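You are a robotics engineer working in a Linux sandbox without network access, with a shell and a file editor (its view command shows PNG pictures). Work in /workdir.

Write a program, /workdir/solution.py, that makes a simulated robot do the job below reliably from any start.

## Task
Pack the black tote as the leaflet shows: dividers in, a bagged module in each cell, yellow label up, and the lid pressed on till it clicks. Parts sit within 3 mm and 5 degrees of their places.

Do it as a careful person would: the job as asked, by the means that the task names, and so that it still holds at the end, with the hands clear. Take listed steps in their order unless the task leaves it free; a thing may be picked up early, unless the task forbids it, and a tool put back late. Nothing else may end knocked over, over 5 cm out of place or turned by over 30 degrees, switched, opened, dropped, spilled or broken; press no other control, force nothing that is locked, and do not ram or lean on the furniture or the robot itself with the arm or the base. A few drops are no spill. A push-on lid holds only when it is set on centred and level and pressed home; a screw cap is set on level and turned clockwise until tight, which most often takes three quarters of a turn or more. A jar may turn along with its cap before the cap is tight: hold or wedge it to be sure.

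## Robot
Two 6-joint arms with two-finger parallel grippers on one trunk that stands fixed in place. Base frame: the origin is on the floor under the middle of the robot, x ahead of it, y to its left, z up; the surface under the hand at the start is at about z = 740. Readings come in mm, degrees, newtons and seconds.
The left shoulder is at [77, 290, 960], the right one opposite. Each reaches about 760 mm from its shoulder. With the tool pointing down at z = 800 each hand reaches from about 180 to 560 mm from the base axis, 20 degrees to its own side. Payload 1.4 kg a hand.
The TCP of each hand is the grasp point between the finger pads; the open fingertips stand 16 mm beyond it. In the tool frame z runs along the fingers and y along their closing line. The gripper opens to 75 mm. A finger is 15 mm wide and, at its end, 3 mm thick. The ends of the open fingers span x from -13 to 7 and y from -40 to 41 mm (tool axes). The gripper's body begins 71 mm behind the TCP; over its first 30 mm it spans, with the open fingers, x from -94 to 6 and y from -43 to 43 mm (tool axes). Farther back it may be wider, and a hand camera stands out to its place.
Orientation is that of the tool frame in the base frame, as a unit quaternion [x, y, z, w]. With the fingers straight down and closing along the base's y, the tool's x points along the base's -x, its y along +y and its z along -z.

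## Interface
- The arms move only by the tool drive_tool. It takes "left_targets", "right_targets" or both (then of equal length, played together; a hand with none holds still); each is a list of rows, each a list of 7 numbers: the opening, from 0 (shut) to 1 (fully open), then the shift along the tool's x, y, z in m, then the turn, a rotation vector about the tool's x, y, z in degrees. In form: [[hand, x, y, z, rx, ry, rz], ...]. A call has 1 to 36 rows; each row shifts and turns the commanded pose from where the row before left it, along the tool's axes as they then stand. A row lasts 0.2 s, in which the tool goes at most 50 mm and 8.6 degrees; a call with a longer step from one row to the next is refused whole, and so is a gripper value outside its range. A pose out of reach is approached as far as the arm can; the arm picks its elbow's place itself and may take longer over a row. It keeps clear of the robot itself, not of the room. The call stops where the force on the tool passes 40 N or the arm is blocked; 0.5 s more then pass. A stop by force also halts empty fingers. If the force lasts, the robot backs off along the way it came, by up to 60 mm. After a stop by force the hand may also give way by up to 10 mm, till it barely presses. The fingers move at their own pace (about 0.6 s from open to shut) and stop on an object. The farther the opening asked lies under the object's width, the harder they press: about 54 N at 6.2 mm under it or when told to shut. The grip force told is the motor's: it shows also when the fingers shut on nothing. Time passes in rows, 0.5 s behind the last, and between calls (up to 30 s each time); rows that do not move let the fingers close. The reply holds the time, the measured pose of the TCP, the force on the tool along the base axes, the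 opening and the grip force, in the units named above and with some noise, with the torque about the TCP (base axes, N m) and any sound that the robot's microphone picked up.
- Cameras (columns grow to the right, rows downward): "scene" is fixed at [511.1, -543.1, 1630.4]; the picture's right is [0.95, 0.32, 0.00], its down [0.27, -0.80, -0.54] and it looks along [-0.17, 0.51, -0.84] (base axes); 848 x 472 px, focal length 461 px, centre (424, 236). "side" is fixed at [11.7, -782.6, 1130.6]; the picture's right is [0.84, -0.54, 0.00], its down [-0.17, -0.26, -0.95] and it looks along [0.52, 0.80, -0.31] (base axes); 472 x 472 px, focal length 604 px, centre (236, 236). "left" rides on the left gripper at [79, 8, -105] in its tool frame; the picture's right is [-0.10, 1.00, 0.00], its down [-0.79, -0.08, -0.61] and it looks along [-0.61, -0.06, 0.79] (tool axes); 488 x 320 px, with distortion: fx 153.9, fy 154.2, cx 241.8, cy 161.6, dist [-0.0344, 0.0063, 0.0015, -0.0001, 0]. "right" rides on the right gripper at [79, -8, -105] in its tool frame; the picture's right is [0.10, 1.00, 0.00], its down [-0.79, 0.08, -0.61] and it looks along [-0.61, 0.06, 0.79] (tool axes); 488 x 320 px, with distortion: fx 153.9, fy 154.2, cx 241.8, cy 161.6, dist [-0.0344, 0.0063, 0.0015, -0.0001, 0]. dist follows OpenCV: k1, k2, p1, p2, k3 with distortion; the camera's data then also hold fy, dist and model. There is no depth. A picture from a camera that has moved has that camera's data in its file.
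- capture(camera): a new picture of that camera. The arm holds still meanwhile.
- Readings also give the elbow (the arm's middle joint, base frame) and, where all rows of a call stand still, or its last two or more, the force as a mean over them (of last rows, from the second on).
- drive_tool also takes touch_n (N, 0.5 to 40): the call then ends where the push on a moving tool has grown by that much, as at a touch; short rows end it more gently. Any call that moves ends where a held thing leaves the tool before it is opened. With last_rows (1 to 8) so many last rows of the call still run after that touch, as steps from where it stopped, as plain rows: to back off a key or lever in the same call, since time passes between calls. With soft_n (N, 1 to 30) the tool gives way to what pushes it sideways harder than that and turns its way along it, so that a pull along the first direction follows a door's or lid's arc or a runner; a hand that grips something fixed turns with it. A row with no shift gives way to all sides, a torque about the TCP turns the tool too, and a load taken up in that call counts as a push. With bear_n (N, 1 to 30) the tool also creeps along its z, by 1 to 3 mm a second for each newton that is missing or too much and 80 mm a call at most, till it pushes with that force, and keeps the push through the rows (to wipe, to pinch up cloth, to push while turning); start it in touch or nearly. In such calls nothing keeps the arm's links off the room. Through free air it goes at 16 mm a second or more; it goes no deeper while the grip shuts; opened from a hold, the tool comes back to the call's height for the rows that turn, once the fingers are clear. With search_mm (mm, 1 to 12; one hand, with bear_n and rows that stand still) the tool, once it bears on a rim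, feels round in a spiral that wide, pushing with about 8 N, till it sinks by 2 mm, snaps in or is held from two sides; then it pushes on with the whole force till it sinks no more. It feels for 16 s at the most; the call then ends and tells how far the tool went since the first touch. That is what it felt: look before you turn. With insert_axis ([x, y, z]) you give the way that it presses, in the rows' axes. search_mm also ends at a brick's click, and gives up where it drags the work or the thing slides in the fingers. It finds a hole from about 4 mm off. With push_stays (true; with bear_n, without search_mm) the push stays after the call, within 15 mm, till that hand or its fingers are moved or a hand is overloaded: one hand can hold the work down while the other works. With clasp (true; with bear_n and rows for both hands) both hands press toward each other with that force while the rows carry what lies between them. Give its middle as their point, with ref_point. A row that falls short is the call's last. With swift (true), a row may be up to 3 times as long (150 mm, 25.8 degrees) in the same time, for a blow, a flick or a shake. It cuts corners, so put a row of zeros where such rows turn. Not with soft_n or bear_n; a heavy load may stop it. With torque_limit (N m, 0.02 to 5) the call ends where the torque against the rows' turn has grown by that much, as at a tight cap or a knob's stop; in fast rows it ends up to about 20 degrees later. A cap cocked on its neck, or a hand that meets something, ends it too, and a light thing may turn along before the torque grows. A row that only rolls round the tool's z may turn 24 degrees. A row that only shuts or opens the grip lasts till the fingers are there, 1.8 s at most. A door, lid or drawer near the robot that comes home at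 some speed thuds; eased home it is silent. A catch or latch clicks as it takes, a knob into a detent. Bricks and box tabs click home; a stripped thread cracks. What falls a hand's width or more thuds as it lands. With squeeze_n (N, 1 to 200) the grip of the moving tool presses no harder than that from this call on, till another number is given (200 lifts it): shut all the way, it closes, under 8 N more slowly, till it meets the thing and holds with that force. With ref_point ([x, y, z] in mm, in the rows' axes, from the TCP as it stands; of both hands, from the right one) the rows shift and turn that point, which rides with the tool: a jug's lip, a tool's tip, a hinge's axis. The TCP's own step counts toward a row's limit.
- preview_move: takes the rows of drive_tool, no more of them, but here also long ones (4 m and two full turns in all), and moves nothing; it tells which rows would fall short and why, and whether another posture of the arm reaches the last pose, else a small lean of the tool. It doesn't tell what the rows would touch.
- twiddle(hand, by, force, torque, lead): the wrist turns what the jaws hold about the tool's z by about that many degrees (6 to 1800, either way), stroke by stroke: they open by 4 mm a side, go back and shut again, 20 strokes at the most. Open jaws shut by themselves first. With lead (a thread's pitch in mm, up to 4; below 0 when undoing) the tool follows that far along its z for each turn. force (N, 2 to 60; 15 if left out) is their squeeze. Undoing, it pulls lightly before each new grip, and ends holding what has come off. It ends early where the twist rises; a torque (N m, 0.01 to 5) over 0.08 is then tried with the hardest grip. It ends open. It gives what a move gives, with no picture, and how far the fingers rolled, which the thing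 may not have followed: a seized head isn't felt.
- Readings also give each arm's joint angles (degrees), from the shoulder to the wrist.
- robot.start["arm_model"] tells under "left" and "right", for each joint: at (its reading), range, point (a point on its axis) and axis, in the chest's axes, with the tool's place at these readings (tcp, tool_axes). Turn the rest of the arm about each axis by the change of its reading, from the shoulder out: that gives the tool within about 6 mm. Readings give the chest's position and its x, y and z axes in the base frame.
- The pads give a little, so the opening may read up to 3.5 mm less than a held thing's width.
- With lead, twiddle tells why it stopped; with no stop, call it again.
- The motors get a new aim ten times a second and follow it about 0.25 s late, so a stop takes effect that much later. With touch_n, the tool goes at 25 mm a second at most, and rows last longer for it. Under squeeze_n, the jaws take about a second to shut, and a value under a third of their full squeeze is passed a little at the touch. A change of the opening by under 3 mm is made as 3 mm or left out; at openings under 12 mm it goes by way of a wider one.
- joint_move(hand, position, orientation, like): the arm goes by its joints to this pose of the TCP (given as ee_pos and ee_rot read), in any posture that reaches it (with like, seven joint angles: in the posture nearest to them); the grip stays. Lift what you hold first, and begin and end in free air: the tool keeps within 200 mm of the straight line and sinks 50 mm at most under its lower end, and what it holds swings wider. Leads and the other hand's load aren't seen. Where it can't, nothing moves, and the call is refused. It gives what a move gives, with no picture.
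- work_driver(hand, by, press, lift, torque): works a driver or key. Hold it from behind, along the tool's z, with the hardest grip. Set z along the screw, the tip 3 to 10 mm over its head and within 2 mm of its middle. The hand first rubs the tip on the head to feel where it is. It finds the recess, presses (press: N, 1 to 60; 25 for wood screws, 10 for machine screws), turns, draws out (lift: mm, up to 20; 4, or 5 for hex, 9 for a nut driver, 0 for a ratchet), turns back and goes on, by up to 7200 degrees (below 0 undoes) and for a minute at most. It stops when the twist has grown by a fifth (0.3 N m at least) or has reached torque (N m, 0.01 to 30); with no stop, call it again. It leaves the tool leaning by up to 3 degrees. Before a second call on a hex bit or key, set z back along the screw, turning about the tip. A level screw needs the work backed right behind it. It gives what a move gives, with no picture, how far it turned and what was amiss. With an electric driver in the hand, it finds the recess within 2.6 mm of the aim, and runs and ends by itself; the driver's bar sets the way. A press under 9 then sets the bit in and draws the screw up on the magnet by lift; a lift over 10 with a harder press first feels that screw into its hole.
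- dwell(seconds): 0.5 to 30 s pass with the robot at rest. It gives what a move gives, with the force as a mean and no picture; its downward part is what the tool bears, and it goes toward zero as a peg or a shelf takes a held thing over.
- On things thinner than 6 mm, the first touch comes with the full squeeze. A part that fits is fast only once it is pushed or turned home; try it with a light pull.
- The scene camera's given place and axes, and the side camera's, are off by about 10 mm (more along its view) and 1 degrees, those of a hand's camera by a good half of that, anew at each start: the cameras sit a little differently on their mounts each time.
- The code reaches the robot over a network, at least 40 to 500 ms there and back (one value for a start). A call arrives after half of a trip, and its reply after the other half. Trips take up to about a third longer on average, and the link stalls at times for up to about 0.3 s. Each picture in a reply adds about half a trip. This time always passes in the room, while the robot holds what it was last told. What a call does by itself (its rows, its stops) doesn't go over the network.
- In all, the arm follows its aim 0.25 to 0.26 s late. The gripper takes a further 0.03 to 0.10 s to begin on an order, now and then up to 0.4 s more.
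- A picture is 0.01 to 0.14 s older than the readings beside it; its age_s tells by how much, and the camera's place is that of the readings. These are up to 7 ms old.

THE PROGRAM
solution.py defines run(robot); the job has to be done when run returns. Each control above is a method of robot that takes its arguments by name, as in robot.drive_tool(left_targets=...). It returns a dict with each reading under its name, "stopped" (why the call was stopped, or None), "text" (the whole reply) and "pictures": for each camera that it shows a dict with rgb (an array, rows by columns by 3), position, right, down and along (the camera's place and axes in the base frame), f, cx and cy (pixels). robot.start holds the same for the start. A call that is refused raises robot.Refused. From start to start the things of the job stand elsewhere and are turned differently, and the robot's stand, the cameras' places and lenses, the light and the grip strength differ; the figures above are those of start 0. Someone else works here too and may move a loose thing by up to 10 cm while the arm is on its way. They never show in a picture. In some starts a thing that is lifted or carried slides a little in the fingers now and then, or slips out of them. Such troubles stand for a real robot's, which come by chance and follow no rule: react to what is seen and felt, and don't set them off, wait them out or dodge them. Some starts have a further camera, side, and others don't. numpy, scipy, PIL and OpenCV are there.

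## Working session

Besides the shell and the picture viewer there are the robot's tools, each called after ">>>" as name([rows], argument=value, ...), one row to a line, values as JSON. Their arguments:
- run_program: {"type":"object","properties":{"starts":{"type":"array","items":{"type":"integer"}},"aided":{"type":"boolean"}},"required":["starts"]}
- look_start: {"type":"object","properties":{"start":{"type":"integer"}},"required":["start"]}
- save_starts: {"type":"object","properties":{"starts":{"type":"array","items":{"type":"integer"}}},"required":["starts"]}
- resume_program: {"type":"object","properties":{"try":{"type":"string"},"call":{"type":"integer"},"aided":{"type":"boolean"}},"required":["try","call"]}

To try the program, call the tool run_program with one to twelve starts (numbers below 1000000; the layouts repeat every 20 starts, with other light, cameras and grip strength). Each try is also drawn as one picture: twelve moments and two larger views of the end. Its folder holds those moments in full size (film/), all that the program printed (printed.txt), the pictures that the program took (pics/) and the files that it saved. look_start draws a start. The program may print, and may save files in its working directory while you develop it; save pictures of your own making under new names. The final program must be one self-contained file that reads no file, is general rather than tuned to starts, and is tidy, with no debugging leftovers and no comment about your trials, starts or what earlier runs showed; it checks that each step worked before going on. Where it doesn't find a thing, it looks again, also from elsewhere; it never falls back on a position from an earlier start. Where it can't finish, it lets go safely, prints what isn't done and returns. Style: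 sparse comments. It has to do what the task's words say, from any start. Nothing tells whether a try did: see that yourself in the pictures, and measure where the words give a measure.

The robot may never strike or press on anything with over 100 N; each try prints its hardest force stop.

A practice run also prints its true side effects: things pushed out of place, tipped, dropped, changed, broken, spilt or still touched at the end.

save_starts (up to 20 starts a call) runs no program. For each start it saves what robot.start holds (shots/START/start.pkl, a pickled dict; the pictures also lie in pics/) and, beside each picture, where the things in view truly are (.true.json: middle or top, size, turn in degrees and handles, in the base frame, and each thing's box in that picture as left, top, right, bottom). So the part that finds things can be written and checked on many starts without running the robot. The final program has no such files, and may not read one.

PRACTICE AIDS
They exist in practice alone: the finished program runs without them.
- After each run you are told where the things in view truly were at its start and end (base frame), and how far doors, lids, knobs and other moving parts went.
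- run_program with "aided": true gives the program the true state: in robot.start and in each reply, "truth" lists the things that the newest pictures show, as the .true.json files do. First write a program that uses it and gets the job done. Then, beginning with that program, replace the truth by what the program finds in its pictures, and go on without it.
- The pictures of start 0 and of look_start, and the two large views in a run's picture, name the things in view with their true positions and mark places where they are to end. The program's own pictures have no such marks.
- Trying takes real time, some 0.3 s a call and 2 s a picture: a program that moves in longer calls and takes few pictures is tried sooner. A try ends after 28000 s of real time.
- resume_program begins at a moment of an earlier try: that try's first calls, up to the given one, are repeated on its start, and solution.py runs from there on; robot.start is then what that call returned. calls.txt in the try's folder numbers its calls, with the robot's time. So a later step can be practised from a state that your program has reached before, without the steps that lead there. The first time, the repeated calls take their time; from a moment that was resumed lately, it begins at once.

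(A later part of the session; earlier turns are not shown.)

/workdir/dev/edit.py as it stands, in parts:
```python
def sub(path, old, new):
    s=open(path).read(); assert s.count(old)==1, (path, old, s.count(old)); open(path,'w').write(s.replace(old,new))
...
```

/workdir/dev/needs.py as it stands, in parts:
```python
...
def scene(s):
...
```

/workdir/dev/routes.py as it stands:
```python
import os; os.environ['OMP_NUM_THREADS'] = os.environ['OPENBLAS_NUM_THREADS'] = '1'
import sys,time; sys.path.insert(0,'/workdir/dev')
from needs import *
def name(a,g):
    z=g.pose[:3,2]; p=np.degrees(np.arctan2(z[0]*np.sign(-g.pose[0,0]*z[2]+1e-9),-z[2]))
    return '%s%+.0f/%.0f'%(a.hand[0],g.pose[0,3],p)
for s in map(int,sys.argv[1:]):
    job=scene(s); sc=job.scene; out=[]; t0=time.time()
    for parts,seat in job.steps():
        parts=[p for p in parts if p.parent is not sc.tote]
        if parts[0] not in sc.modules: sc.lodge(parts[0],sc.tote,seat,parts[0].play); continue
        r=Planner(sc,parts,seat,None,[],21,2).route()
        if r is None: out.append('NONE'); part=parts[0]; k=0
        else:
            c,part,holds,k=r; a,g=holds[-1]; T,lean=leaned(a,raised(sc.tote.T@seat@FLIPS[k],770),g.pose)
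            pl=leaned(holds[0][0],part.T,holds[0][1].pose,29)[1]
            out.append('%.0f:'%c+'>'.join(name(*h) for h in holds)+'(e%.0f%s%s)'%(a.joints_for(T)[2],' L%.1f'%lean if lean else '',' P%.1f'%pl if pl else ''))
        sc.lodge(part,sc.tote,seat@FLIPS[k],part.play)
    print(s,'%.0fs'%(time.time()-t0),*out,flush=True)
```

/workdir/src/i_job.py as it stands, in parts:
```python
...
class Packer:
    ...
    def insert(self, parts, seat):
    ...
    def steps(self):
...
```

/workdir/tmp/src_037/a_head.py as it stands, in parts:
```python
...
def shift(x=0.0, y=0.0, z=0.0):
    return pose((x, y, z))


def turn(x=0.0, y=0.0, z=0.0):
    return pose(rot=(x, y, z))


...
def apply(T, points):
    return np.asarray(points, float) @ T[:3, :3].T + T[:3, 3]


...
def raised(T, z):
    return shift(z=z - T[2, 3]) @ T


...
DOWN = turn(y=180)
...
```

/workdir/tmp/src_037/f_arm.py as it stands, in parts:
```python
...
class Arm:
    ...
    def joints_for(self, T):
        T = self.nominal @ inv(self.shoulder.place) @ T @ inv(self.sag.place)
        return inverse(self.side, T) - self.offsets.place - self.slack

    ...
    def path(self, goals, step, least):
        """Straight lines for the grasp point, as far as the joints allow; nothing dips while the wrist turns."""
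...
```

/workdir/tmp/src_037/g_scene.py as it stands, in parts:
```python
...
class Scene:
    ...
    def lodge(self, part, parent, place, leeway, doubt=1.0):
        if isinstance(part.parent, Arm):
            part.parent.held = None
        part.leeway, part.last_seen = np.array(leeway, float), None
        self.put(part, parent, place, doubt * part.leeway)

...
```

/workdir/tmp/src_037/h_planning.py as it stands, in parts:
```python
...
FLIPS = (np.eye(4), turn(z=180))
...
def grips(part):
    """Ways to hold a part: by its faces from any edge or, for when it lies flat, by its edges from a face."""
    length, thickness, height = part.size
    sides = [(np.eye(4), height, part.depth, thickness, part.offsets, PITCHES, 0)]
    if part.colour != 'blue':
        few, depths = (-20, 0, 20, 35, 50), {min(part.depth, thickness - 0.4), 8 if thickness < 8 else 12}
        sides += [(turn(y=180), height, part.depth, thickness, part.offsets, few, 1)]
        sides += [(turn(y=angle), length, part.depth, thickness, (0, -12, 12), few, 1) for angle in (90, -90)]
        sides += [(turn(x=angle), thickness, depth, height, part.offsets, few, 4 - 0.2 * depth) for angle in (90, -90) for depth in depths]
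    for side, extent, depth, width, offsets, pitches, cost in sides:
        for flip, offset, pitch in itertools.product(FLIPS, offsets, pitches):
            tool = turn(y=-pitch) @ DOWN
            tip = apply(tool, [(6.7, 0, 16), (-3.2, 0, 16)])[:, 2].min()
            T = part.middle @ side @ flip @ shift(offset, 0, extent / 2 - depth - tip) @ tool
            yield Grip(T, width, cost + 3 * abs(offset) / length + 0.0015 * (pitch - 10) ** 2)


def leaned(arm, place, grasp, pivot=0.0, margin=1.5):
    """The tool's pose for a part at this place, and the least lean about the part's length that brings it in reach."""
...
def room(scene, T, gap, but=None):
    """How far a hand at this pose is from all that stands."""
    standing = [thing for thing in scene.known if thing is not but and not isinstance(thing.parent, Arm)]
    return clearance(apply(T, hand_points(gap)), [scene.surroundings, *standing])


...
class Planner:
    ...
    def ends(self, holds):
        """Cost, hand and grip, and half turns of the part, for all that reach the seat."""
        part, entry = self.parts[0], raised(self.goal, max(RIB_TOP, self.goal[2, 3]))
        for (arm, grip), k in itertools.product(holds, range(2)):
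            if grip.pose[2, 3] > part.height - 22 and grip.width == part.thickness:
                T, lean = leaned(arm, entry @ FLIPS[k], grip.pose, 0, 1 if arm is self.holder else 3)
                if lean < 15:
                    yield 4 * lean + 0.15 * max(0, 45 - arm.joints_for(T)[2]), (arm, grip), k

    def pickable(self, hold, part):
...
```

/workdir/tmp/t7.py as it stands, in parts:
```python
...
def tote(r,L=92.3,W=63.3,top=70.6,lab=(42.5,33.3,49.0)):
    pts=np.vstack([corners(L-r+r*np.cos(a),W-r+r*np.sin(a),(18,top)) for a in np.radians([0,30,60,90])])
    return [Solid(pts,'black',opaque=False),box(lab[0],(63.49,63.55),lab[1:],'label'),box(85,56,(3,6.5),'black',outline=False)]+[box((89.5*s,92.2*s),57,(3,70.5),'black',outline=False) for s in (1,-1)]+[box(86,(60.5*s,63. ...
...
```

```bash
cd /workdir && cat src/g_scene.py && cat dev/t_far.py
```

```text
# ---------------------------------------------------------------- what is where

STANDING, LEANING, LOOSE = (1, 1, 0.2, 0.4, 0.1, 0.8), (1, 1, 0.2, 2.5, 0.1, 0.6), (1, 1, 1, 1, 1, 1)


class Part(Thing):
    """A thing to be packed: how deep, where along it and how hard it is gripped, how far it may drop into its seat, and its play there."""

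    def __init__(self, name, solids, size, depth, offsets, squeeze, drop, play, **where):
        super().__init__(name, solids, **where)
        self.size, self.play = np.array(size, float), np.array(play, float)
        self.length, self.thickness, self.height = size
        self.depth, self.offsets, self.squeeze, self.drop = depth, offsets, squeeze, drop
        self.colour, self.middle = solids[0].colour, shift(z=self.height / 2)
        self.slots, self.last_seen = np.zeros((0, 3)), None

    @property
    def centre(self):
        return (self.T @ self.middle)[:3, 3]


class Scene:
    def __init__(self, robot):
        self.belief = Belief()
        self.arms = [Arm(robot, hand, self.belief) for hand in SIDE]
        self.arms[0].other, self.arms[1].other = self.arms[::-1]
        self.nest = Thing('nest', NEST, leeway=np.zeros(6))
        self.tote = Thing('tote', TOTE, self.nest)
        self.lid = Part('lid', LID, (192, 12, 37), 20, (0,), 200, 0, (1, 1, 0.5, 0.5, 0.3, 1))
        self.card_holder, self.bag_holder = Thing('divider holder', CARD_HOLDER), Thing('bag holder', BAG_HOLDER)
        self.short, *self.longs = [
            Part(name, card(length), (length, 3, 52), 18, (0, -28, 28, -45, 45, -62, 62)[:count], 200, 2, (0.8, 0.4, 0.2, 0.5, 0.1, 0.25),
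                 parent=self.card_holder, place=shift(0, y - 0.2, 6) @ turn(x=lean), leeway=LEANING)
            for name, length, count, y, lean in [('short divider', 119, 5, -54, 3.7)] + [('long divider', 177, 7, y, -3) for y in (-18, 18, 54)]]
        self.short.slots = corners((-31, 0, 31), (0,), (36, 44))
        for part in self.longs:
            part.slots = corners((0,), (0,), (6, 12, 18))
        self.modules = [Part('module', MODULE, (78, 21, 58), 12, (0, -13, 13, -25, 25), 40, 21, (1.5, 1.5, 0.2, 0.4, 0.2, 2),
                             parent=self.bag_holder, place=shift(x, y, 5), leeway=STANDING)
                        for x in (-52, 52) for y in (-81, -27, 27, 81)]
        self.all = [self.nest, self.tote, self.lid, self.card_holder, self.short, *self.longs, self.bag_holder, *self.modules]
        self.colours = {self.lid: 'blue', self.nest: 'black', self.card_holder: 'card', self.bag_holder: 'bag'}

    @property
    def known(self):
        return [thing for thing in self.all if thing in self.belief.members]

    @property
    def top(self):
        """The height of the highest thing on the table."""
        standing = [thing for thing in self.known if not isinstance(thing.parent, Arm)]
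        return max([RIM] + [apply(thing.T, solid.points)[:, 2].max() for thing in standing for solid in thing.solids[:2]])

    @property
    def surroundings(self):
        """The table, the leaflet behind the tote and the rack beside it."""
        return Thing(solids=SURROUNDINGS, place=shift(*self.nest.T[:3, 3]))

    def contents(self, base):
        inside = [thing for thing in self.all if thing.parent is base]
        return inside + [thing for holder in inside for thing in self.contents(holder)]

    def filled(self, part, place):
        """Whether a part like this one is known to be at a place."""
        return any(other.name == part.name and np.linalg.norm(other.centre - (place @ part.middle)[:3, 3]) < 10 for other in self.known)

    def put(self, thing, parent, place, sigma):
        thing.parent, thing.place = parent, place
        self.belief.add(thing, sigma)

    def lodge(self, part, parent, place, leeway, doubt=1.0):
        if isinstance(part.parent, Arm):
            part.parent.held = None
        part.leeway, part.last_seen = np.array(leeway, float), None
        self.put(part, parent, place, doubt * part.leeway)

    def take(self, part, arm, grasp, width):
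        """The fingers have shut on a part. It is free to slide along them; a thick one that was met askew may stay so."""
        x, _, z, roll, pitch, yaw = twist(inv(arm.T) @ part.T @ grasp)
        place, skew = pose((x, 0, z), (0, pitch, 0)) @ inv(grasp), 0.3 + np.hypot(roll, yaw) * min(width / 50, 0.5)
        self.lodge(part, arm, place, lever(shift(z=-10) @ place) * [2, 0.1, 2, skew, 2, skew])
        arm.held, arm.width = part, width

    def lose(self, part):
        self.lodge(part, None, part.T, LOOSE)
        part.last_seen = part.centre[:2]
        self.belief.drop(part)

    def forget(self, thing):
        for member in {thing, *self.contents(thing)} & set(self.belief.members):
            self.belief.drop(member)

    def fit(self, views, fitted, others=None):
        fingers = [view.camera.parent.fingers for view in views]
        things = list(dict.fromkeys(fingers + fitted + (self.known if others is None else others)))
        return self.belief.fit([*zip(views, fingers), *itertools.product(views, fitted)], things)

    def correct(self, views):
        for view in views if self.known else ():
            self.belief.align(view, self.known)
        return self.belief.save(), self.fit(views, self.known)

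    def read(self, views):
        """Corrects all known things by these pictures, except those that they do not bear out."""
        for thing in self.known:
            self.belief.fade(thing, 1.0, 0.15 * thing.leeway)
        start = self.belief.save()
        prior, found = self.correct(views)
        doubtful = [view for view in views if found[view][1] > 20 and share(found[view]) < 0.6]
        if doubtful:
            first = self.belief.save()
            self.belief.restore(start)
            for view in doubtful:
                self.belief.fade(view.camera.parent.sag, 1.0, 4 * Arm.SAG)
            wider, again = self.correct(views)
            log('doubt', *[(tuple(found[view]), tuple(again[view])) for view in doubtful])  # dev
            if sum(share(again[view]) - share(found[view]) for view in doubtful) > 0.1:
                prior, found = wider, again
            else:
                self.belief.restore(first)
        for part in [arm.held for arm in self.arms if arm.held]:
            unmoved, slid = self.belief.save(), self.slid(views, part, 14 if share(found[part]) > 0.4 else 36)
            if np.abs(twist(inv(part.place) @ slid)).max() > 1.5:
                before = part.place  # dev
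                self.belief.restore(prior)
                self.put(part, part.parent, slid, part.leeway)
                wider, again = self.belief.save(), self.fit(views, self.known)
                met, shown = again[part] - found[part]
                if min(met, 2 * met - shown) > 7 + 0.07 * found[part][1]:
                    log('slid', twist(inv(before) @ part.place), tuple(found[part]), tuple(again[part]))  # dev
                    prior, found = wider, again
                else:
                    self.belief.restore(unmoved)
        sound = [thing for thing in self.known if share(found[thing]) > 0.3]
        if any(found[thing][0] > 5 for thing in self.known if thing not in sound):
            self.belief.restore(prior)
            found.update(self.fit(views, sound))
        return found

    def slid(self, views, part, span):
        """The place between the fingers that suits a held part best."""
        place, axes, guesses = part.place, part.parent.T[:3, :3], []
        steps, far = np.arange(-span, span + 0.1, 1 if span < 20 else 1.5), np.arange(span, 0.4 * part.length)
        shifts = np.vstack([corners(steps, (0,), steps) @ axes.T, np.outer(np.r_[far, -far], part.T[:3, 0])])
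        for angle in (0, *[sign * size for size in (2, 4, 7, 10, 14, 18, 22, 27, 32, 38, 44, 50) if size < 2 * span for sign in (1, -1)]):
            part.place = turn(y=angle) @ place
            score, best = best_shift(views, part, self.known, shifts, 1.5)
            guesses.append((score - 0.001 * abs(angle), shift(*best @ axes) @ part.place))
        part.place = place
        return max(guesses, key=lambda guess: guess[0])[1]

    def landed(self, views, part):
        """Finds a part, which may have settled anywhere in its play, near its assumed place in the tote."""
        axes = part.T[:3, :3]
        if part in self.modules:
            shifts, doubt = corners((0,), np.arange(-4, 4.1, 0.5), (0,)), part.play
        else:
            shifts, doubt = corners((0,), (0,), np.arange(-1, 9)), np.maximum(part.play, (0, 0, 1.5, 0, 0.7, 0))
        self.put(part, self.tote, part.place @ shift(*best_shift(views, part, self.known, shifts @ axes.T, 1.5)[1] @ axes), doubt)
        return self.fit(views, self.known)

    def retrieve(self, views, part, spot, span):
        """Looks for a part that may lie in any way, in kept views from several sides. Tells whether it was found."""
        others, outcomes = self.known, []
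        for view in views:
            self.belief.add(view.camera, 1.5 * Arm.SAG)
        saved = self.belief.save()
        for place in stray_poses(views, part, [self.surroundings, *others], spot, span):
            for _ in range(2):
                self.put(part, None, place, 5 * part.leeway)
                (met, shown), place = self.belief.fit([(view, part) for view in views], [part, *others])[part], part.T
                self.belief.restore(saved)
            slots = sum(np.sum(1 - view.sample(view.maps['card'], view.project(apply(place, part.slots)), 1.0)) for view in views)
            log('lying', part.name, met, shown, slots, part.centre, part.T[2, :3])  # dev
            possible = part.centre[2] > TABLE - 4 and (part is not self.lid or place[2, 2] > 0) and not self.filled(part, place)
            if possible and met > max(50, 0.5 * shown):
                outcomes.append((shown - 2 * met - 4 * slots, place))
        for view in views:
            self.belief.drop(view.camera)
        if outcomes:
            self.lay(part, min(outcomes, key=cheapest)[1])
        return bool(outcomes)

    def lay(self, part, place):
        """Enters a loose part. One that seems to lie nearly flat on a free patch of the table does so exactly."""
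        flat, points = squared(place @ part.middle) @ inv(part.middle), skin(part.solids[0], 100)[0]
        drop, upright = apply(flat, points)[:, 2].min() - TABLE, np.abs(flat[2, :3]).round()
        if np.abs(place[2, :3]).max() > 0.99 and drop < 7 and clearance(apply(shift(z=1.5 - drop) @ flat, points), self.known) > -1:
            self.lodge(part, None, shift(z=-drop) @ flat, np.r_[1 - upright, upright], 2)
        else:
            self.lodge(part, None, place, LOOSE, 2)

    def grouped(self, base):
        """A thing and all that stands in it, as one."""
        return Thing('', base.solids + [solid for thing in self.contents(base) for solid in moved(thing.solids, inv(base.T) @ thing.T)], base)

    def displaced(self, view, base):
        """Whether a thing suits a picture best farther from its assumed place than an arm's errors account for."""
        group, steps = self.grouped(base), np.arange(-105, 106, 3)
        others = [thing for thing in self.known if base not in (thing, thing.parent)]
        return np.linalg.norm(best_shift([view], group, [group, *others], corners(steps, steps, (0,)), 4.5)[1]) > 13

    def search(self, view, base, yaws=np.arange(0, 360, 7.5)):
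        """Looks for a thing, with all that stands in it, anywhere in a picture. Gives its likeliest spot, if any."""
        group, inside, others, colour = self.grouped(base), self.contents(base), self.known, self.colours[base]
        points = np.vstack([solid.points for solid in group.solids if solid.colour == colour])
        middle, radius = points.mean(0), np.sqrt(points[:, :2].var(0).sum())
        spots = patches(view, colour, TABLE + middle[2], max(40, 0.75 * radius), others, 2)
        steps, saved, guesses, outcomes = np.arange(-55, 56, 5), self.belief.save(), [], []
        for spot in spots:
            for yaw in yaws:
                base.place = shift(*spot) @ turn(z=yaw) @ shift(*-middle)
                score, best = best_shift([view], group, [group, *others], corners(steps, steps, (0,)), 5)
                guesses.append((score, shift(*best) @ base.place))
            if max(guess[0] for guess in guesses) > 0.5:
                break
        for _, place in sorted(guesses, key=lambda guess: -guess[0])[:4]:
            self.put(base, None, place, [20, 20, 0, 0, 0, 6])
            found = self.fit([view], [group], others)[group]
            filled = overlap(view, group, [group], colour)[0]
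            framed = (np.abs(view.project(apply(base.T, points)) - view.size / 2) < view.size / 2).all(1).mean()
            outcomes.append((filled * found[0] / (found[1] + 15), framed, apply(base.T, middle), self.belief.save()))
            self.belief.restore(saved)
        if not outcomes:
            return None
        score, framed, spot, state = max(outcomes, key=lambda outcome: outcome[0])
        log('search', base.name, score, framed, spot)  # dev
        if score > 0.45 and framed > 0.95:
            self.belief.restore(state)
            if base is self.nest and base.T[1, 0] < 0:
                self.put(base, None, base.place @ turn(z=180), [10, 10, 0, 0, 0, 3])
            for thing in inside:
                self.belief.add(thing, 0.7 * thing.leeway)
        return spot if score > 0.2 else None
"""Lean and release height for each grip at layout 17's far cells."""
import sys; sys.path.insert(0,'/workdir/dev')
from lib import *
run=sys.argv[1]; F=Fake(run); TR=pickle.load(open(f'/workdir/runs/{run}/trace.pkl','rb'))
t=TR[int(sys.argv[2])]; sc,arm,v=restore(F,t); part=sc.modules[0]
for a in sc.arms: a.held=None
for side,arm in (1,sc.arms[0]),(1,sc.arms[1]),(-1,sc.arms[1]):
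    goal=sc.tote.T@shift(side*45.1,-46.5,7); print('goal',goal[:3,3],arm.hand)
    for flip,o,pitch in itertools.product((0,1),(-32,-25,-13,0,13,25),(66,70,74,78,82,86,90)):
        tool=turn(y=-pitch)@DOWN; tip=apply(tool,[(6.7,0,16),(-3.2,0,16)])[:,2].min()
        g=part.middle@FLIPS[flip]@shift(o,0,29-12-tip)@tool
        T,lean=leaned(arm,raised(goal,775),g,0,1.5)
        if lean>4.6: continue
        h=next((z for z in range(0,90) if room(sc,leaned(arm,raised(goal,747+z),g,0)[0],27)>0.5),99)
        if h>45: continue
        T=leaned(arm,raised(goal,747+h+7),g,0)
        print(f'flip {flip} off {o} pitch {pitch}: lean {lean} at release {T[1]}, over tote {leaned(arm,raised(goal,829),g,0)[1]} free from h {h} joints',arm.joints_for(T[0]).round(0))
```

```bash
cd /workdir && rm -rf tmp/src_052 && cp -r src tmp/src_052 && cat dev/edit.py && cat dev/needs.py && PYTHONPATH=dev python3 - <<'E'
from edit import *
sub(H,"""    if part.colour != 'blue':
        few,""","""    if part.colour == 'bag':  # a nearly level hand reaches farthest, and keeps its camera off the table by a shallow grip
        sides += [(np.eye(4), height, 8, thickness, part.offsets, (82,), 0)]
    if part.colour != 'blue':
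        few,""")
sub(H,"""                if lean < 15:
                    yield 4 * lean + 0.15 * max(0, 45 - arm.joints_for(T)[2]), (arm, grip), k
""","""                stretch = max(0, 45 - arm.joints_for(T)[2])
                if lean < 15:  # a module falls true only from an upright and steady hand
                    yield 12 * lean + 0.15 * stretch ** 2 if part.colour == 'bag' else 4 * lean + 0.15 * stretch, (arm, grip), k
""")
E
(python3 dev/routes.py 17 9 14 > tmp/r_a.txt &  python3 dev/routes.py 6 8 19 4 > tmp/r_b.txt; wait); cat tmp/r_a.txt tmp/r_b.txt
```

```text
def sub(path, old, new):
    s=open(path).read(); assert s.count(old)==1, (path, old, s.count(old)); open(path,'w').write(s.replace(old,new))
def between(path, a, b, new):
    s=open(path).read(); i=s.index(a); j=s.index(b,i) if b else len(s); open(path,'w').write(s[:i]+new+s[j:])
J,G,H,F,E,D='src/i_job.py','src/g_scene.py','src/h_planning.py','src/f_arm.py','src/e_belief.py','src/d_vision.py'
import sys; sys.path.insert(0,'/workdir/dev')
from lib import *
TOTES=[(480,-20),(430,-120),(480,30),(430,-70),(480,-20),(480,-120),(530,30),(430,-20),(530,30),(530,30),(480,30),(430,-20),(430,80),(480,30),(530,-120),(480,-20),(430,80),(580,-70),(480,-20),(480,80)]
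def scene(s):
    class R: start=start(s)
    job=Packer(R); sc=job.scene; tr=truth(s); g=lambda n:[x for x in tr if n in x['name']]
    at=lambda x:shift(*x['centre'][:2],740)@turn(z=x['yaw'])
    sc.put(sc.nest,None,shift(*TOTES[s%20],740)@turn(z=90),np.ones(6))
    if g('divider holder'):
        T=at(g('divider holder')[0])
        if g('short') and apply(inv(T),g('short')[0]['centre'])[1]>0: T=T@turn(z=180)
    else:
        L=g('long divider'); T=at(g('short')[0]); 
        if apply(inv(T),L[0]['centre'])[1]<0: T=T@turn(z=180)
        T=T@shift(y=54)
    sc.put(sc.card_holder,None,T,np.ones(6))
    M=g('bagged'); c=g('bag holder')[0]['centre'] if g('bag holder') else np.mean([m['centre'] for m in M],0)
    sc.put(sc.bag_holder,None,shift(*c[:2],740)@turn(z=M[0]['yaw']),np.ones(6))
    sc.put(sc.lid,None,at(g('lid')[0]) if g('lid') else shift(*(sc.nest.T[:2,3]-[180,0]),740)@turn(z=90),np.ones(6))
    for t in sc.all:
        if t not in sc.known: sc.belief.add(t,np.ones(6))
    return job
if __name__=='__main__':
  for s in range(20):
    job=scene(s); sc=job.scene; floor=shift(z=7)
    def best(part,T,lowest,arm,pivot):
        o=[]
        for pitch,off,flip in itertools.product((-20,0,20,35,45,55),part.offsets,FLIPS):
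            E,l=leaned(arm,shift(z=lowest-T[2,3])@T@flip,grasp_pose(part,off,pitch),pivot,3)
            o.append((l+0.01*abs(pitch),l,pitch,off,E))
        for _,l,p,off,E in sorted(o,key=lambda x:x[0]):
            if l<90 and job.room(E,part.thickness+6,part)>1: return l
        return 99
    f=lambda part,T,z,pv:'%2.0f/%-2.0f'%tuple(best(part,T,z,a,pv) for a in sc.arms)
    print('%2d'%s,sc.nest.T[:2,3].astype(int),'pick',*[f(p,p.T,750,26) for p in [sc.short,sc.longs[2]]],'far mod',f(sc.modules[0],max(sc.modules,key=lambda m:np.hypot(m.T[0,3]-60,m.T[1,3]+300)).T,750,29),
      '| seat S',f(sc.short,sc.tote.T@floor@turn(z=90),750,20),'L',*[f(sc.longs[0],sc.tote.T@floor@shift(y=y),750,20) for y in (-31,0,31)],
      'M',*[f(sc.modules[0],sc.tote.T@floor@shift(x,y),775,20) for x,y in ((44,-46),(44,-15),(-44,-46))],'lid',f(sc.lid,sc.tote.T,802,0))
17 46s 28:r-25/-28>l+25/-82(e42) 26:r-25/-35>l+25/-74(e53) 6:r-13/-50(e49) 4:r+0/20(e55) 65:r+0/-20>l+0/180>r-25/-82(e34) 23:r+25/-66(e42 P7.0) 4:r+0/-43(e50) 13:r+0/-58(e74 P6.8)
9 28s 24:r+25/-50>l-25/-58(e51) 5:r+25/-58(e57) 2:r+13/-43(e51) 1:r+0/-35(e50) 6:r-13/-66(e56) 2:r+13/-43(e53) 2:r+13/10(e55) 2:r+0/-20(e55)
14 12s 11:r-25/-50(e45) 1:r+0/-35(e52) 0:r+0/-20(e55) 0:r+0/-10(e60) 8:r+25/-58(e48) 0:r+0/-20(e52) 0:r+0/-10(e63) 0:r+0/-10(e76)
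6 12s 11:l+13/-66(e58 P4.5) 7:r+25/-50(e45) 2:r+13/-43(e51) 4:r+0/-35(e50) 10:r-25/40(e44) 5:r-25/20(e50) 6:r+0/-35(e59 P3.8) 9:r+0/-20(e55 P5.5)
8 9s 4:l+0/-58(e51) 5:l-25/-58(e69) 2:r+13/-43(e51) 1:r+0/-35(e50) 6:r+0/-58(e47) 3:r+25/20(e50) 4:r+0/-35(e59 P2.8) 6:r+0/-28(e65 P1.8)
19 8s 1:l+0/-20(e57) 2:l+0/-35(e81) 2:r+0/-43(e57) 1:r+0/-35(e57) 2:r+13/-43(e54) 1:r+0/-35(e56) 1:r+0/-28(e61) 1:r+13/-10(e51)
4 8s 2:l-13/-35(e57) 1:r+0/-35(e59) 0:r+0/-20(e52) 0:r+0/-20(e66) 1:r+0/-28(e54) 0:r+0/-20(e62) 0:r+0/-10(e66) 0:r+0/-10(e78)
```

```bash
cd /workdir && cat > dev/t_far2.py <<'E'
import sys; sys.path.insert(0,'/workdir/dev')
from needs import *
job=scene(int(sys.argv[1])); sc=job.scene; part=sc.modules[0]
for parts,seat in list(job.steps())[:4]:
    p=[q for q in parts if q.parent is not sc.tote][0]; sc.lodge(p,sc.tote,seat,p.play)
for side in 1,-1:
  for arm in sc.arms:
    goal=sc.tote.T@shift(side*45.1,-46.5,7); print('goal',goal[:3,3],arm.hand)
    for flip,o,pitch,depth in itertools.product((0,1),(-32,-25,-13,0,13,25,32),(50,58,66,74,82,90),(8,12)):
        tool=turn(y=-pitch)@DOWN; tip=apply(tool,[(6.7,0,16),(-3.2,0,16)])[:,2].min()
        g=part.middle@FLIPS[flip]@shift(o,0,29-depth-tip)@tool
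        T,lean=leaned(arm,raised(goal,775),g,0,1.5)
        if lean>2: continue
        h=next((z for z in range(0,90) if room(sc,leaned(arm,raised(goal,747+z),g,0)[0],27)>0.5),99)
        if h>30: continue
        T=leaned(arm,raised(goal,747+h+7),g,0)
        print(f'flip {flip} off {o} pitch {pitch} depth {depth}: lean {lean} at release {T[1]}, over tote {leaned(arm,raised(goal,829),g,0)[1]} free from h {h} joints',arm.joints_for(T[0]).round(0))
E
python3 dev/t_far2.py 17
```

```text
goal [626.5 -24.9 747. ] left
flip 1 off -32 pitch 82 depth 8: lean 0.0 at release 0.0, over tote 0.0 free from h 20 joints [ 13.  78.  43.   0.  16. -30.]
flip 1 off -32 pitch 82 depth 12: lean 0.0 at release 0.0, over tote 0.0 free from h 24 joints [ 13.  78.  43.   0.  16. -30.]
flip 1 off -25 pitch 82 depth 8: lean 0.0 at release 0.0, over tote 0.0 free from h 20 joints [ 14.  79.  42.  -1.  16. -29.]
flip 1 off -25 pitch 82 depth 12: lean 0.0 at release 0.0, over tote 0.0 free from h 24 joints [ 14.  79.  42.  -1.  16. -29.]
flip 1 off -13 pitch 82 depth 8: lean 0.0 at release 0.0, over tote 0.0 free from h 20 joints [ 15.  80.  40.  -2.  17. -27.]
flip 1 off -13 pitch 82 depth 12: lean 0.0 at release 0.0, over tote 0.0 free from h 24 joints [ 15.  80.  40.  -2.  17. -27.]
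flip 1 off 0 pitch 82 depth 8: lean 0.0 at release 0.0, over tote 0.0 free from h 20 joints [ 16.  81.  38.  -3.  18. -25.]
flip 1 off 0 pitch 82 depth 12: lean 0.0 at release 0.0, over tote 0.0 free from h 24 joints [ 16.  81.  38.  -3.  18. -25.]
flip 1 off 13 pitch 82 depth 8: lean 0.0 at release 0.0, over tote 0.0 free from h 20 joints [ 18.  83.  34.  -3.  19. -24.]
flip 1 off 13 pitch 82 depth 12: lean 0.0 at release 0.0, over tote 0.0 free from h 24 joints [ 18.  83.  34.  -3.  19. -24.]
flip 1 off 25 pitch 82 depth 8: lean 1.0 at release 1.0, over tote 0.75 free from h 20 joints [ 19.  84.  33.  -4.  20. -23.]
flip 1 off 25 pitch 82 depth 12: lean 1.0 at release 1.0, over tote 0.75 free from h 24 joints [ 19.  84.  33.  -4.  20. -23.]
flip 1 off 32 pitch 82 depth 8: lean 1.75 at release 1.75, over tote 1.75 free from h 21 joints [ 19.  84.  33.  -4.  21. -23.]
flip 1 off 32 pitch 82 depth 12: lean 2.0 at release 2.0, over tote 1.5 free from h 25 joints [ 19.  84.  33.  -5.  21. -23.]
goal [626.5 -24.9 747. ] right
goal [ 626.5 -115.1  747. ] left
goal [ 626.5 -115.1  747. ] right
flip 0 off 13 pitch 82 depth 8: lean 2.0 at release 2.0, over tote 3.0 free from h 21 joints [  4.  80.  33.  39.   9. -64.]
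flip 0 off 13 pitch 82 depth 12: lean 2.0 at release 2.0, over tote 3.0 free from h 25 joints [  4.  80.  33.  39.   9. -64.]
flip 0 off 25 pitch 82 depth 8: lean 0.0 at release 0.0, over tote 1.0 free from h 20 joints [  5.  80.  33.  34.  10. -57.]
flip 0 off 25 pitch 82 depth 12: lean 0.0 at release 0.0, over tote 0.75 free from h 24 joints [  5.  80.  33.  34.  10. -57.]
flip 0 off 32 pitch 82 depth 8: lean 0.0 at release 0.0, over tote 0.0 free from h 20 joints [  6.  79.  37.  28.  10. -53.]
flip 0 off 32 pitch 82 depth 12: lean 0.0 at release 0.0, over tote 0.0 free from h 24 joints [  6.  79.  37.  28.  10. -53.]
```

```bash
cd /workdir && PYTHONPATH=dev python3 - <<'E'
from edit import *
sub(H,"thickness, part.offsets, (82,), 0)]","thickness, (-32, 32), (82,), 0)]")
E
(python3 dev/routes.py 17 > tmp/r_a.txt &  python3 dev/routes.py 9 14 > tmp/r_b.txt; wait); cat tmp/r_a.txt tmp/r_b.txt; cat dev/m_try.py; cat build.sh final.sh; python3 dev/measure.py ends/*.txt | tail -30; ls runs | tail -40
```

```text
17 54s 27:r-13/-28>l+32/-82(e43) 26:r-25/-35>l+25/-74(e53) 6:r-13/-50(e49) 4:r+0/20(e55) 55:r+0/-20>l+0/180>r-32/-82(e37) 23:r+25/-66(e42 P7.0) 4:r+0/-43(e50) 13:r+0/-58(e74 P6.8)
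9 34s 24:r+25/-50>l-25/-58(e51) 5:r+25/-58(e57) 2:r+13/-43(e51) 1:r+0/-35(e50) 6:r-13/-66(e56) 2:r+13/-43(e53) 2:r+13/10(e55) 2:r+0/-20(e55)
14 13s 11:r-25/-50(e45) 1:r+0/-35(e52) 0:r+0/-20(e55) 0:r+0/-10(e60) 8:r+25/-58(e48) 0:r+0/-20(e52) 0:r+0/-10(e63) 0:r+0/-10(e76)


def run(robot):
    robot = Recorder(robot)
    job = resumed(robot, open('/workdir/tmp/from').read().strip()) if robot.start['t'] > 1 else Packer(robot)
    try:
        globals().get('meddle', lambda job: None)(job)
        job.pack()
    except Exception as e:
        import traceback
        print(repr(e)[:200]); log(traceback.format_exc()[-900:])
        robot.dwell(seconds=1); job.look(*job.arms); robot.capture(camera='scene')
    job.report(); job.leave(); robot.save()
#!/bin/bash
cd /workdir; cat src/*.py > solution.py
if [ -n "$1" ]; then cat dev/rec.py "$@" >> solution.py; fi
python3 -c "import solution"
#!/bin/bash
cd /workdir; cat src/*.py | grep -v '# dev$' | python3 -c "
import re,sys
sys.stdout.write(re.sub(r'\n{4,}', '\n\n\n', sys.stdin.read()))" > solution.py
python3 -c "import solution"; python3 -m pyflakes solution.py 2>/dev/null; wc -l solution.py
423 13/13 places; worst 1.4 mm bagged module [ 0.  -1.4  0. ] at (-46.5, -44.5, 776); next 1.2; worst turn 1 deg
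426 13/13 places; worst 0.8 mm long divider [0.8 0.  0. ] at (0, 0, 773); next 0.8; worst turn 1 deg
428 13/13 places; worst 2.8 mm bagged module [-2.3 -1.5  0. ] at (15.5, 44.5, 776); next 2.0; worst turn 1 deg
429 13/13 places; worst 2.7 mm bagged module [-0.7  2.7  0. ] at (-46.5, 44.5, 776); next 2.4; worst turn 1 deg
434 13/13 places; worst 1.7 mm bagged module [-0.5 -1.6  0. ] at (15.5, -44.5, 776); next 0.9; worst turn 0 deg
437 13/13 places; worst 3.6 mm bagged module [3.6 0.3 0. ] at (46.5, 44.5, 776); next 1.6; worst turn 1 deg
038_start409
038_start411
038_start412
038_start415
038_start419
039_start403
039_start404
039_start405
039_start407
039_start410
039_start413
039_start416
039_start418
040_start403
041_start403
042_start403
043_start403
044_start410
045_start409
046_start408
047_start400
048_start400
049_start403
050_start418
051_start401
051_start403
051_start404
052_start423
052_start426
052_start428
052_start429
052_start434
052_start437
053_start437
054_start437
055_start437
056_start437
057_start437
058_start437
059_start437
```

```bash
cd /workdir && cat dev/cellstats.py | head -40; cat dev/posture.py | head -50; cat dev/measure.py; cat dev/enter.py; cat ends/*.txt | head -20
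```

```text
"""Mean and spread of the modules' end offsets by cell (outward +), from the whole-mm end lists."""
import re, sys, numpy as np
rows=[]
for path in sys.argv[1:]:
    for line in open(path):
        things = [(n.strip(), np.array([float(v) for v in p.split(',')]), float(a)) for n, p, a in
                  re.findall(r'([a-z ]+?) middle \[([^\]]+)\], turned (-?[\d.]+)', line)]
        lid = [p for n, p, a in things if n == 'blue lid'][0]
        short = [p for n, p, a in things if n == 'short divider'][0]
        longs = np.mean([p for n, p, a in things if n == 'long divider'], 0)
        c = (0.5 * lid + 0.25 * short + 0.25 * longs)[:2]
        for n,p,a in things:
            if n=='bagged module':
                d=p[:2]-c; seat=np.array([(np.floor(d[0]/31)+.5)*31,44.5*np.sign(d[1])])
                rows.append([int(line.split()[0]),*seat,*((d-seat)*np.sign(seat)),(a%180)-90,c[0]])
R=np.array(rows); np.set_printoptions(precision=2,suppress=True,linewidth=160)
for x in (-46.5,-15.5,15.5,46.5):
    m=R[:,1]==x; r=np.hypot(R[m,3],R[m,4])
    print(x,m.sum(),'mean lat,len,yaw',R[m,3:6].mean(0),'std',R[m,3:6].std(0),'r: mean %.2f  >2: %d  >2.5: %d max %.1f'%(r.mean(),(r>2).sum(),(r>2.5).sum(),r.max()))
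print(R[np.hypot(R[:,3],R[:,4])>2])
"""End offsets of the modules against the arm's posture at release, for clean tries."""
import sys,os,json,re; sys.path.insert(0,'/workdir/dev')
from lib import *
ends={}
for f in glob.glob('/workdir/ends*/*.txt'):
    for line in open(f): ends[line.split()[0]]=line
rows=[]
for run in sys.argv[1:]:
    start=run.split('start')[-1]
    things=[(n.strip(),np.array([float(v) for v in p.split(',')]),float(a)) for n,p,a in re.findall(r'([a-z ]+?) middle \[([^\]]+)\], turned (-?[\d.]+)',ends[start])]
    g=lambda k:np.mean([p for n,p,a in things if n==k],0)
    c=(0.5*g('blue lid')+0.25*g('short divider')+0.25*g('long divider'))[:2]
    calls=[l.split() for l in open(run+'/calls.txt')]; caps=[int(x[0]) for x in calls if x[-1]=='capture']
    P=sorted([f for f in glob.glob(run+'/pics/*.json') if not os.path.basename(f).startswith('000')],key=lambda s:int(os.path.basename(s).split('_')[0]))
    G=[]
    for n,p in zip(caps,P):
        if G and n==G[-1][0]+1: G[-1][2]=2; continue
        G.append([n,json.load(open(p)),1,os.path.basename(p)[:-5]])
    rel=[a for a,b,d in zip(G,G[1:],G[2:]) if a[2]==b[2]==2 and b[0]-a[0] in (6,7,8) and b[1]['position'][2]-a[1]['position'][2]>12 and d[2]==1]
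    for a in rel:
        hand=a[3].split('_')[1]; r0=start_=None
        s0=pickle.load(open('/workdir/shots/0/start.pkl','rb')); mount=inv(read_pose(s0,hand))@cam_pose(s0['pictures'][hand])
        T=cam_pose(a[1])@inv(mount); q=inverse(SIDE[hand],T)
        if T[2,3]<800 or abs(T[0,1])<0.9: continue
        seat=np.array([np.clip(np.floor((T[0,3]-c[0])/31),-2,1)*31+15.5,44.5*np.sign(T[1,3]-c[1])])
        rows.append([int(start),a[0]-1,SIDE[hand],np.degrees(np.arccos(-T[2,2])),q[2],T[2,3],c[0],c[1]])
    mine=[r for r in rows if r[0]==int(start)]
    mine=mine[-8:]; rows=[r for r in rows if r[0]!=int(start)]
    if len(mine)<8: print(run,'only',len(mine)); continue
    for r,seat in zip(mine,[(x,y) for y in (44.5,-44.5) for x in (46.5,15.5,-15.5,-46.5)]):
        d=min([p[:2]-c-seat for n,p,a in things if n=='bagged module'],key=np.linalg.norm)
        rows.append(r+[*seat,*(d*np.sign(seat)),np.linalg.norm(d)])
R=np.array(rows); np.save('/workdir/tmp/posture.npy',R); np.set_printoptions(precision=1)
print('start call side tilt elbow z | tote | seat | lat len r'); print(R[np.argsort(-R[:,-1])][:22])
for nm,m in (('tilt<25',R[:,3]<25),('25-45',(R[:,3]>=25)&(R[:,3]<45)),('>45',R[:,3]>=45),('elbow<38',R[:,4]<38),('38-50',(R[:,4]>=38)&(R[:,4]<50)),('50-70',(R[:,4]>=50)&(R[:,4]<70)),('>70',R[:,4]>=70)):
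    print(nm,m.sum(),'rms %.2f'%np.sqrt((R[m,-1]**2).mean()),'>2:',(R[m,-1]>2).sum())
"""Deviation of each part from its place, from the 'truly, at the end' lists (whole mm)."""
import re, sys, numpy as np
for path in sys.argv[1:]:
    for line in open(path):
        start = line.split()[0]
        things = [(n.strip(), np.array([float(v) for v in p.split(',')]), float(a)) for n, p, a in
                  re.findall(r'([a-z ]+?) middle \[([^\]]+)\], turned (-?[\d.]+)', line)]
        lid = [p for n, p, a in things if n == 'blue lid'][0]
        short = [p for n, p, a in things if n == 'short divider'][0]
        longs = np.mean([p for n, p, a in things if n == 'long divider'], 0)
        c = (0.5 * lid + 0.25 * short + 0.25 * longs)[:2]
        places = {'short divider': [(0, 0, 773)], 'long divider': [(x, 0, 773) for x in (-31, 0, 31)], 'blue lid': [(0, 0, 821)],
                  'bagged module': [(x, y, 776) for x in (-46.5, -15.5, 15.5, 46.5) for y in (-44.5, 44.5)]}
        rows, used = [], set()
        for n, p, a in things:
            if n in places:
                d = p - np.r_[c, 0] - np.array(places[n])
                k = np.linalg.norm(d, axis=1).argmin()
                used.add((n, k))
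                yaw = abs((a - (0 if n[0] == 's' else 90) + 90) % 180 - 90)
                rows.append((np.linalg.norm(d[k]), yaw, n, d[k].round(1), places[n][k]))
        rows.sort(key=lambda r: -r[0])
        print(start, f'{len(used)}/13 places; worst {rows[0][0]:.1f} mm {rows[0][2]} {rows[0][3]} at {rows[0][4]}; next {rows[1][0]:.1f}; worst turn {max(r[1] for r in rows):.0f} deg')
"""stdin lines 'start | short | 3 longs | 8 modules | lid', each thing 'x y z turn', separated by commas -> end list format"""
import sys
for line in sys.stdin:
    if not line.strip(): continue
    start,*groups=line.split('|'); out=[]
    for name,z,g in zip(('short divider','long divider','bagged module','blue lid'),(773,773,776,821),groups):
        for t in g.split(','):
            v=[float(a) for a in t.split()]
            if len(v)==3: v.insert(2,z)
            out.append(f'{name} middle [{v[0]}, {v[1]}, {v[2]}], turned {v[3]} degrees')
    print(start.strip(),'; '.join(out))
423 short divider middle [429.0, -70.0, 773], turned 0.0 degrees; long divider middle [398.0, -71.0, 773], turned -90.0 degrees; long divider middle [429.0, -70.0, 773], turned -90.0 degrees; long divider middle [460.0, -70.0, 773], turned -90.0 degrees; bagged module middle [383.0, -25.0, 776], turned -90.0 degrees; bagged module middle [415.0, -25.0, 776], turned -91.0 degrees; bagged module middle [445.0, -26.0, 776], turned -91.0 degrees; bagged module middle [476.0, -25.0, 776], turned -90.0 degrees; bagged module middle [383.0, -116.0, 776], turned -90.0 degrees; bagged module middle [415.0, -115.0, 776], turned -90.0 degrees; bagged module middle [445.0, -114.0, 776], turned -90.0 degrees; bagged module middle [475.0, -115.0, 776], turned -90.0 degrees; blue lid middle [430.0, -70.0, 821], turned -90.0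 degrees
426 short divider middle [529.0, 30.0, 773], turned 0.0 degrees; long divider middle [498.0, 30.0, 773], turned -90.0 degrees; long divider middle [530.0, 30.0, 773], turned -90.0 degrees; long divider middle [561.0, 30.0, 773], turned 90.0 degrees; bagged module middle [576.0, 75.0, 776], turned -90.0 degrees; bagged module middle [544.0, 74.0, 776], turned -90.0 degrees; bagged module middle [513.0, 75.0, 776], turned -90.0 degrees; bagged module middle [513.0, -14.0, 776], turned -90.0 degrees; bagged module middle [482.0, 75.0, 776], turned 89.0 degrees; bagged module middle [575.0, -15.0, 776], turned 89.0 degrees; bagged module middle [544.0, -15.0, 776], turned 90.0 degrees; bagged module middle [482.0, -15.0, 776], turned 90.0 degrees; blue lid middle [529.0, 30.0, 821], turned -90.0 degrees
428 short divider middle [530.0, 31.0, 773], turned 180.0 degrees; long divider middle [498.0, 32.0, 773], turned -90.0 degrees; long divider middle [529.0, 31.0, 773], turned -90.0 degrees; long divider middle [561.0, 30.0, 773], turned 90.0 degrees; bagged module middle [575.0, 76.0, 776], turned -90.0 degrees; bagged module middle [484.0, 76.0, 776], turned -90.0 degrees; bagged module middle [543.0, 74.0, 776], turned -90.0 degrees; bagged module middle [514.0, -13.0, 776], turned -90.0 degrees; bagged module middle [545.0, -14.0, 776], turned -90.0 degrees; bagged module middle [575.0, -15.0, 776], turned -91.0 degrees; bagged module middle [513.0, 74.0, 776], turned -90.0 degrees; bagged module middle [483.0, -15.0, 776], turned -91.0 degrees; blue lid middle [530.0, 31.0, 821], turned -90.0 degrees
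429 short divider middle [530.0, 30.0, 773], turned 180.0 degrees; long divider middle [499.0, 30.0, 773], turned -90.0 degrees; long divider middle [531.0, 29.0, 773], turned -90.0 degrees; long divider middle [562.0, 29.0, 773], turned -90.0 degrees; bagged module middle [577.0, 75.0, 776], turned -90.0 degrees; bagged module middle [548.0, 75.0, 776], turned -90.0 degrees; bagged module middle [483.0, 77.0, 776], turned -90.0 degrees; bagged module middle [545.0, -13.0, 776], turned -89.0 degrees; bagged module middle [513.0, 76.0, 776], turned -90.0 degrees; bagged module middle [577.0, -15.0, 776], turned -90.0 degrees; bagged module middle [515.0, -15.0, 776], turned -90.0 degrees; bagged module middle [484.0, -15.0, 776], turned 90.0 degrees; blue lid middle [530.0, 30.0, 821], turned -90.0 degrees
434 short divider middle [529.0, -119.0, 773], turned -180.0 degrees; long divider middle [560.0, -119.0, 773], turned -90.0 degrees; long divider middle [529.0, -119.0, 773], turned -90.0 degrees; long divider middle [498.0, -118.0, 773], turned -90.0 degrees; bagged module middle [482.0, -74.0, 776], turned -90.0 degrees; bagged module middle [513.0, -74.0, 776], turned -90.0 degrees; bagged module middle [575.0, -74.0, 776], turned 90.0 degrees; bagged module middle [544.0, -75.0, 776], turned -90.0 degrees; bagged module middle [482.0, -164.0, 776], turned -90.0 degrees; bagged module middle [513.0, -163.0, 776], turned -90.0 degrees; bagged module middle [576.0, -164.0, 776], turned -90.0 degrees; bagged module middle [544.0, -165.0, 776], turned -90.0 degrees; blue lid middle [529.0, -119.0, 821], turned -90.0 degrees
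437 short divider middle [580.0, -70.0, 773], turned 0.0 degrees; long divider middle [580.0, -70.0, 773], turned -90.0 degrees; long divider middle [611.0, -69.0, 773], turned -90.0 degrees; long divider middle [548.0, -69.0, 773], turned -90.0 degrees; bagged module middle [630.0, -25.0, 776], turned 90.0 degrees; bagged module middle [534.0, -25.0, 776], turned -90.0 degrees; bagged module middle [564.0, -24.0, 776], turned 91.0 degrees; bagged module middle [565.0, -115.0, 776], turned 90.0 degrees; bagged module middle [596.0, -26.0, 776], turned 90.0 degrees; bagged module middle [595.0, -115.0, 776], turned 91.0 degrees; bagged module middle [625.0, -115.0, 776], turned 90.0 degrees; bagged module middle [533.0, -115.0, 776], turned 91.0 degrees; blue lid middle [580.0, -70.0, 821], turned -90.0 degrees
```

```bash
cd /workdir && ./build.sh dev/m_try.py && cat dev/drops.py
```

```text
"""drops.py runs: for each module (lengthwise, lateral; base axes y, x): true offset before opening, after, and the estimates"""
import sys; sys.path.insert(0,'/workdir/dev')
from lib import *
rows=[]
for key in [a for a in sys.argv[1:] if a!='-v']:
    run=key.split('/')[-1]; F=Fake(run); TR=pickle.load(open(f'/workdir/runs/{run}/trace.pkl','rb'))
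    tote=None; prev=None
    for i,(a,b) in enumerate(zip(TR,TR[1:])):
        held=[x for x in a['things'] if x[2] and x[0]>8]
        if not held or any(x[2] for x in b['things']): continue
        k=held[0][0]; hand=held[0][2]
        def true(n):
            tr=F.L[n][1].get('truth',[]); T=[x for x in b['things'] if x[0]==k][0][1]
            m=[x for x in tr if 'module' in x['name']]; t=[x for x in tr if 'black tote' in x['name']]
            if not m or not t: return None
            x=min(m,key=lambda x:np.linalg.norm((x['centre']-T[:3,3])[:2])); return np.r_[np.array(x['centre'])-t[0]['centre'],x.get('tilt',0)]
        def est(t):
            g=lambda k:[x for x in t['things'] if x[0]==k][0]
            tt=g(1)[1]; d=apply(inv(tt)@g(k)[1],[0,0,29]); s=np.sign(tt[1,0]); return np.array([-s*d[1],s*d[0]]),g(k)[3]
        opens=[n for n in range(a['call'],b['call']) if F.L[n][0][0]=='drive_tool' and F.L[n][0][1].get(hand+'_targets',[[0]])[0][0]>0.1]
        if not opens or true(opens[0]-1) is None or true(opens[0]+1) is None or true(a['call']) is None and true(a['call']-1) is None: continue
        t0=true(a['call']) if true(a['call']) is not None else true(a['call']-1)
        t1,t2=true(opens[0]-1),true(opens[0]+1); seat=np.array([(np.floor(t2[0]/31)+.5)*31,44.5*np.sign(t2[1])])
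        j=i+2 if i+2<len(TR) and TR[i+2]['call']==b['call']+1 else i+1
        e=est(TR[j]); sg=np.sign(seat)
        row=np.r_[est(a)[0]-t0[:2],t1[:2]-seat,t2[:2]-t1[:2],t2[:2]-seat,e[0]-t2[:2],t1[2]+1,abs(seat[0])>20]; rows.append(np.r_[row[:10]*np.tile(sg,5),row[10:]])
        if '-v' in sys.argv or np.linalg.norm(row[6:8])>2.6: print(run[4:],i,hand[0],seat,'esterr',row[:2].round(1),'at release',row[2:4],'h',row[10],'tilt',t1[3],'drop',row[4:6],'end',row[6:8],'end esterr',row[8:10].round(1),e[1])
R=np.array(rows)
for nm,m in (('inner',R[:,11]==0),('outer',R[:,11]==1)):
    print(nm,m.sum(),'(outward +) esterr, at release, drop, end, end esterr\n mean',R[m,:11].mean(0),'\n std ',R[m,:11].std(0))
```

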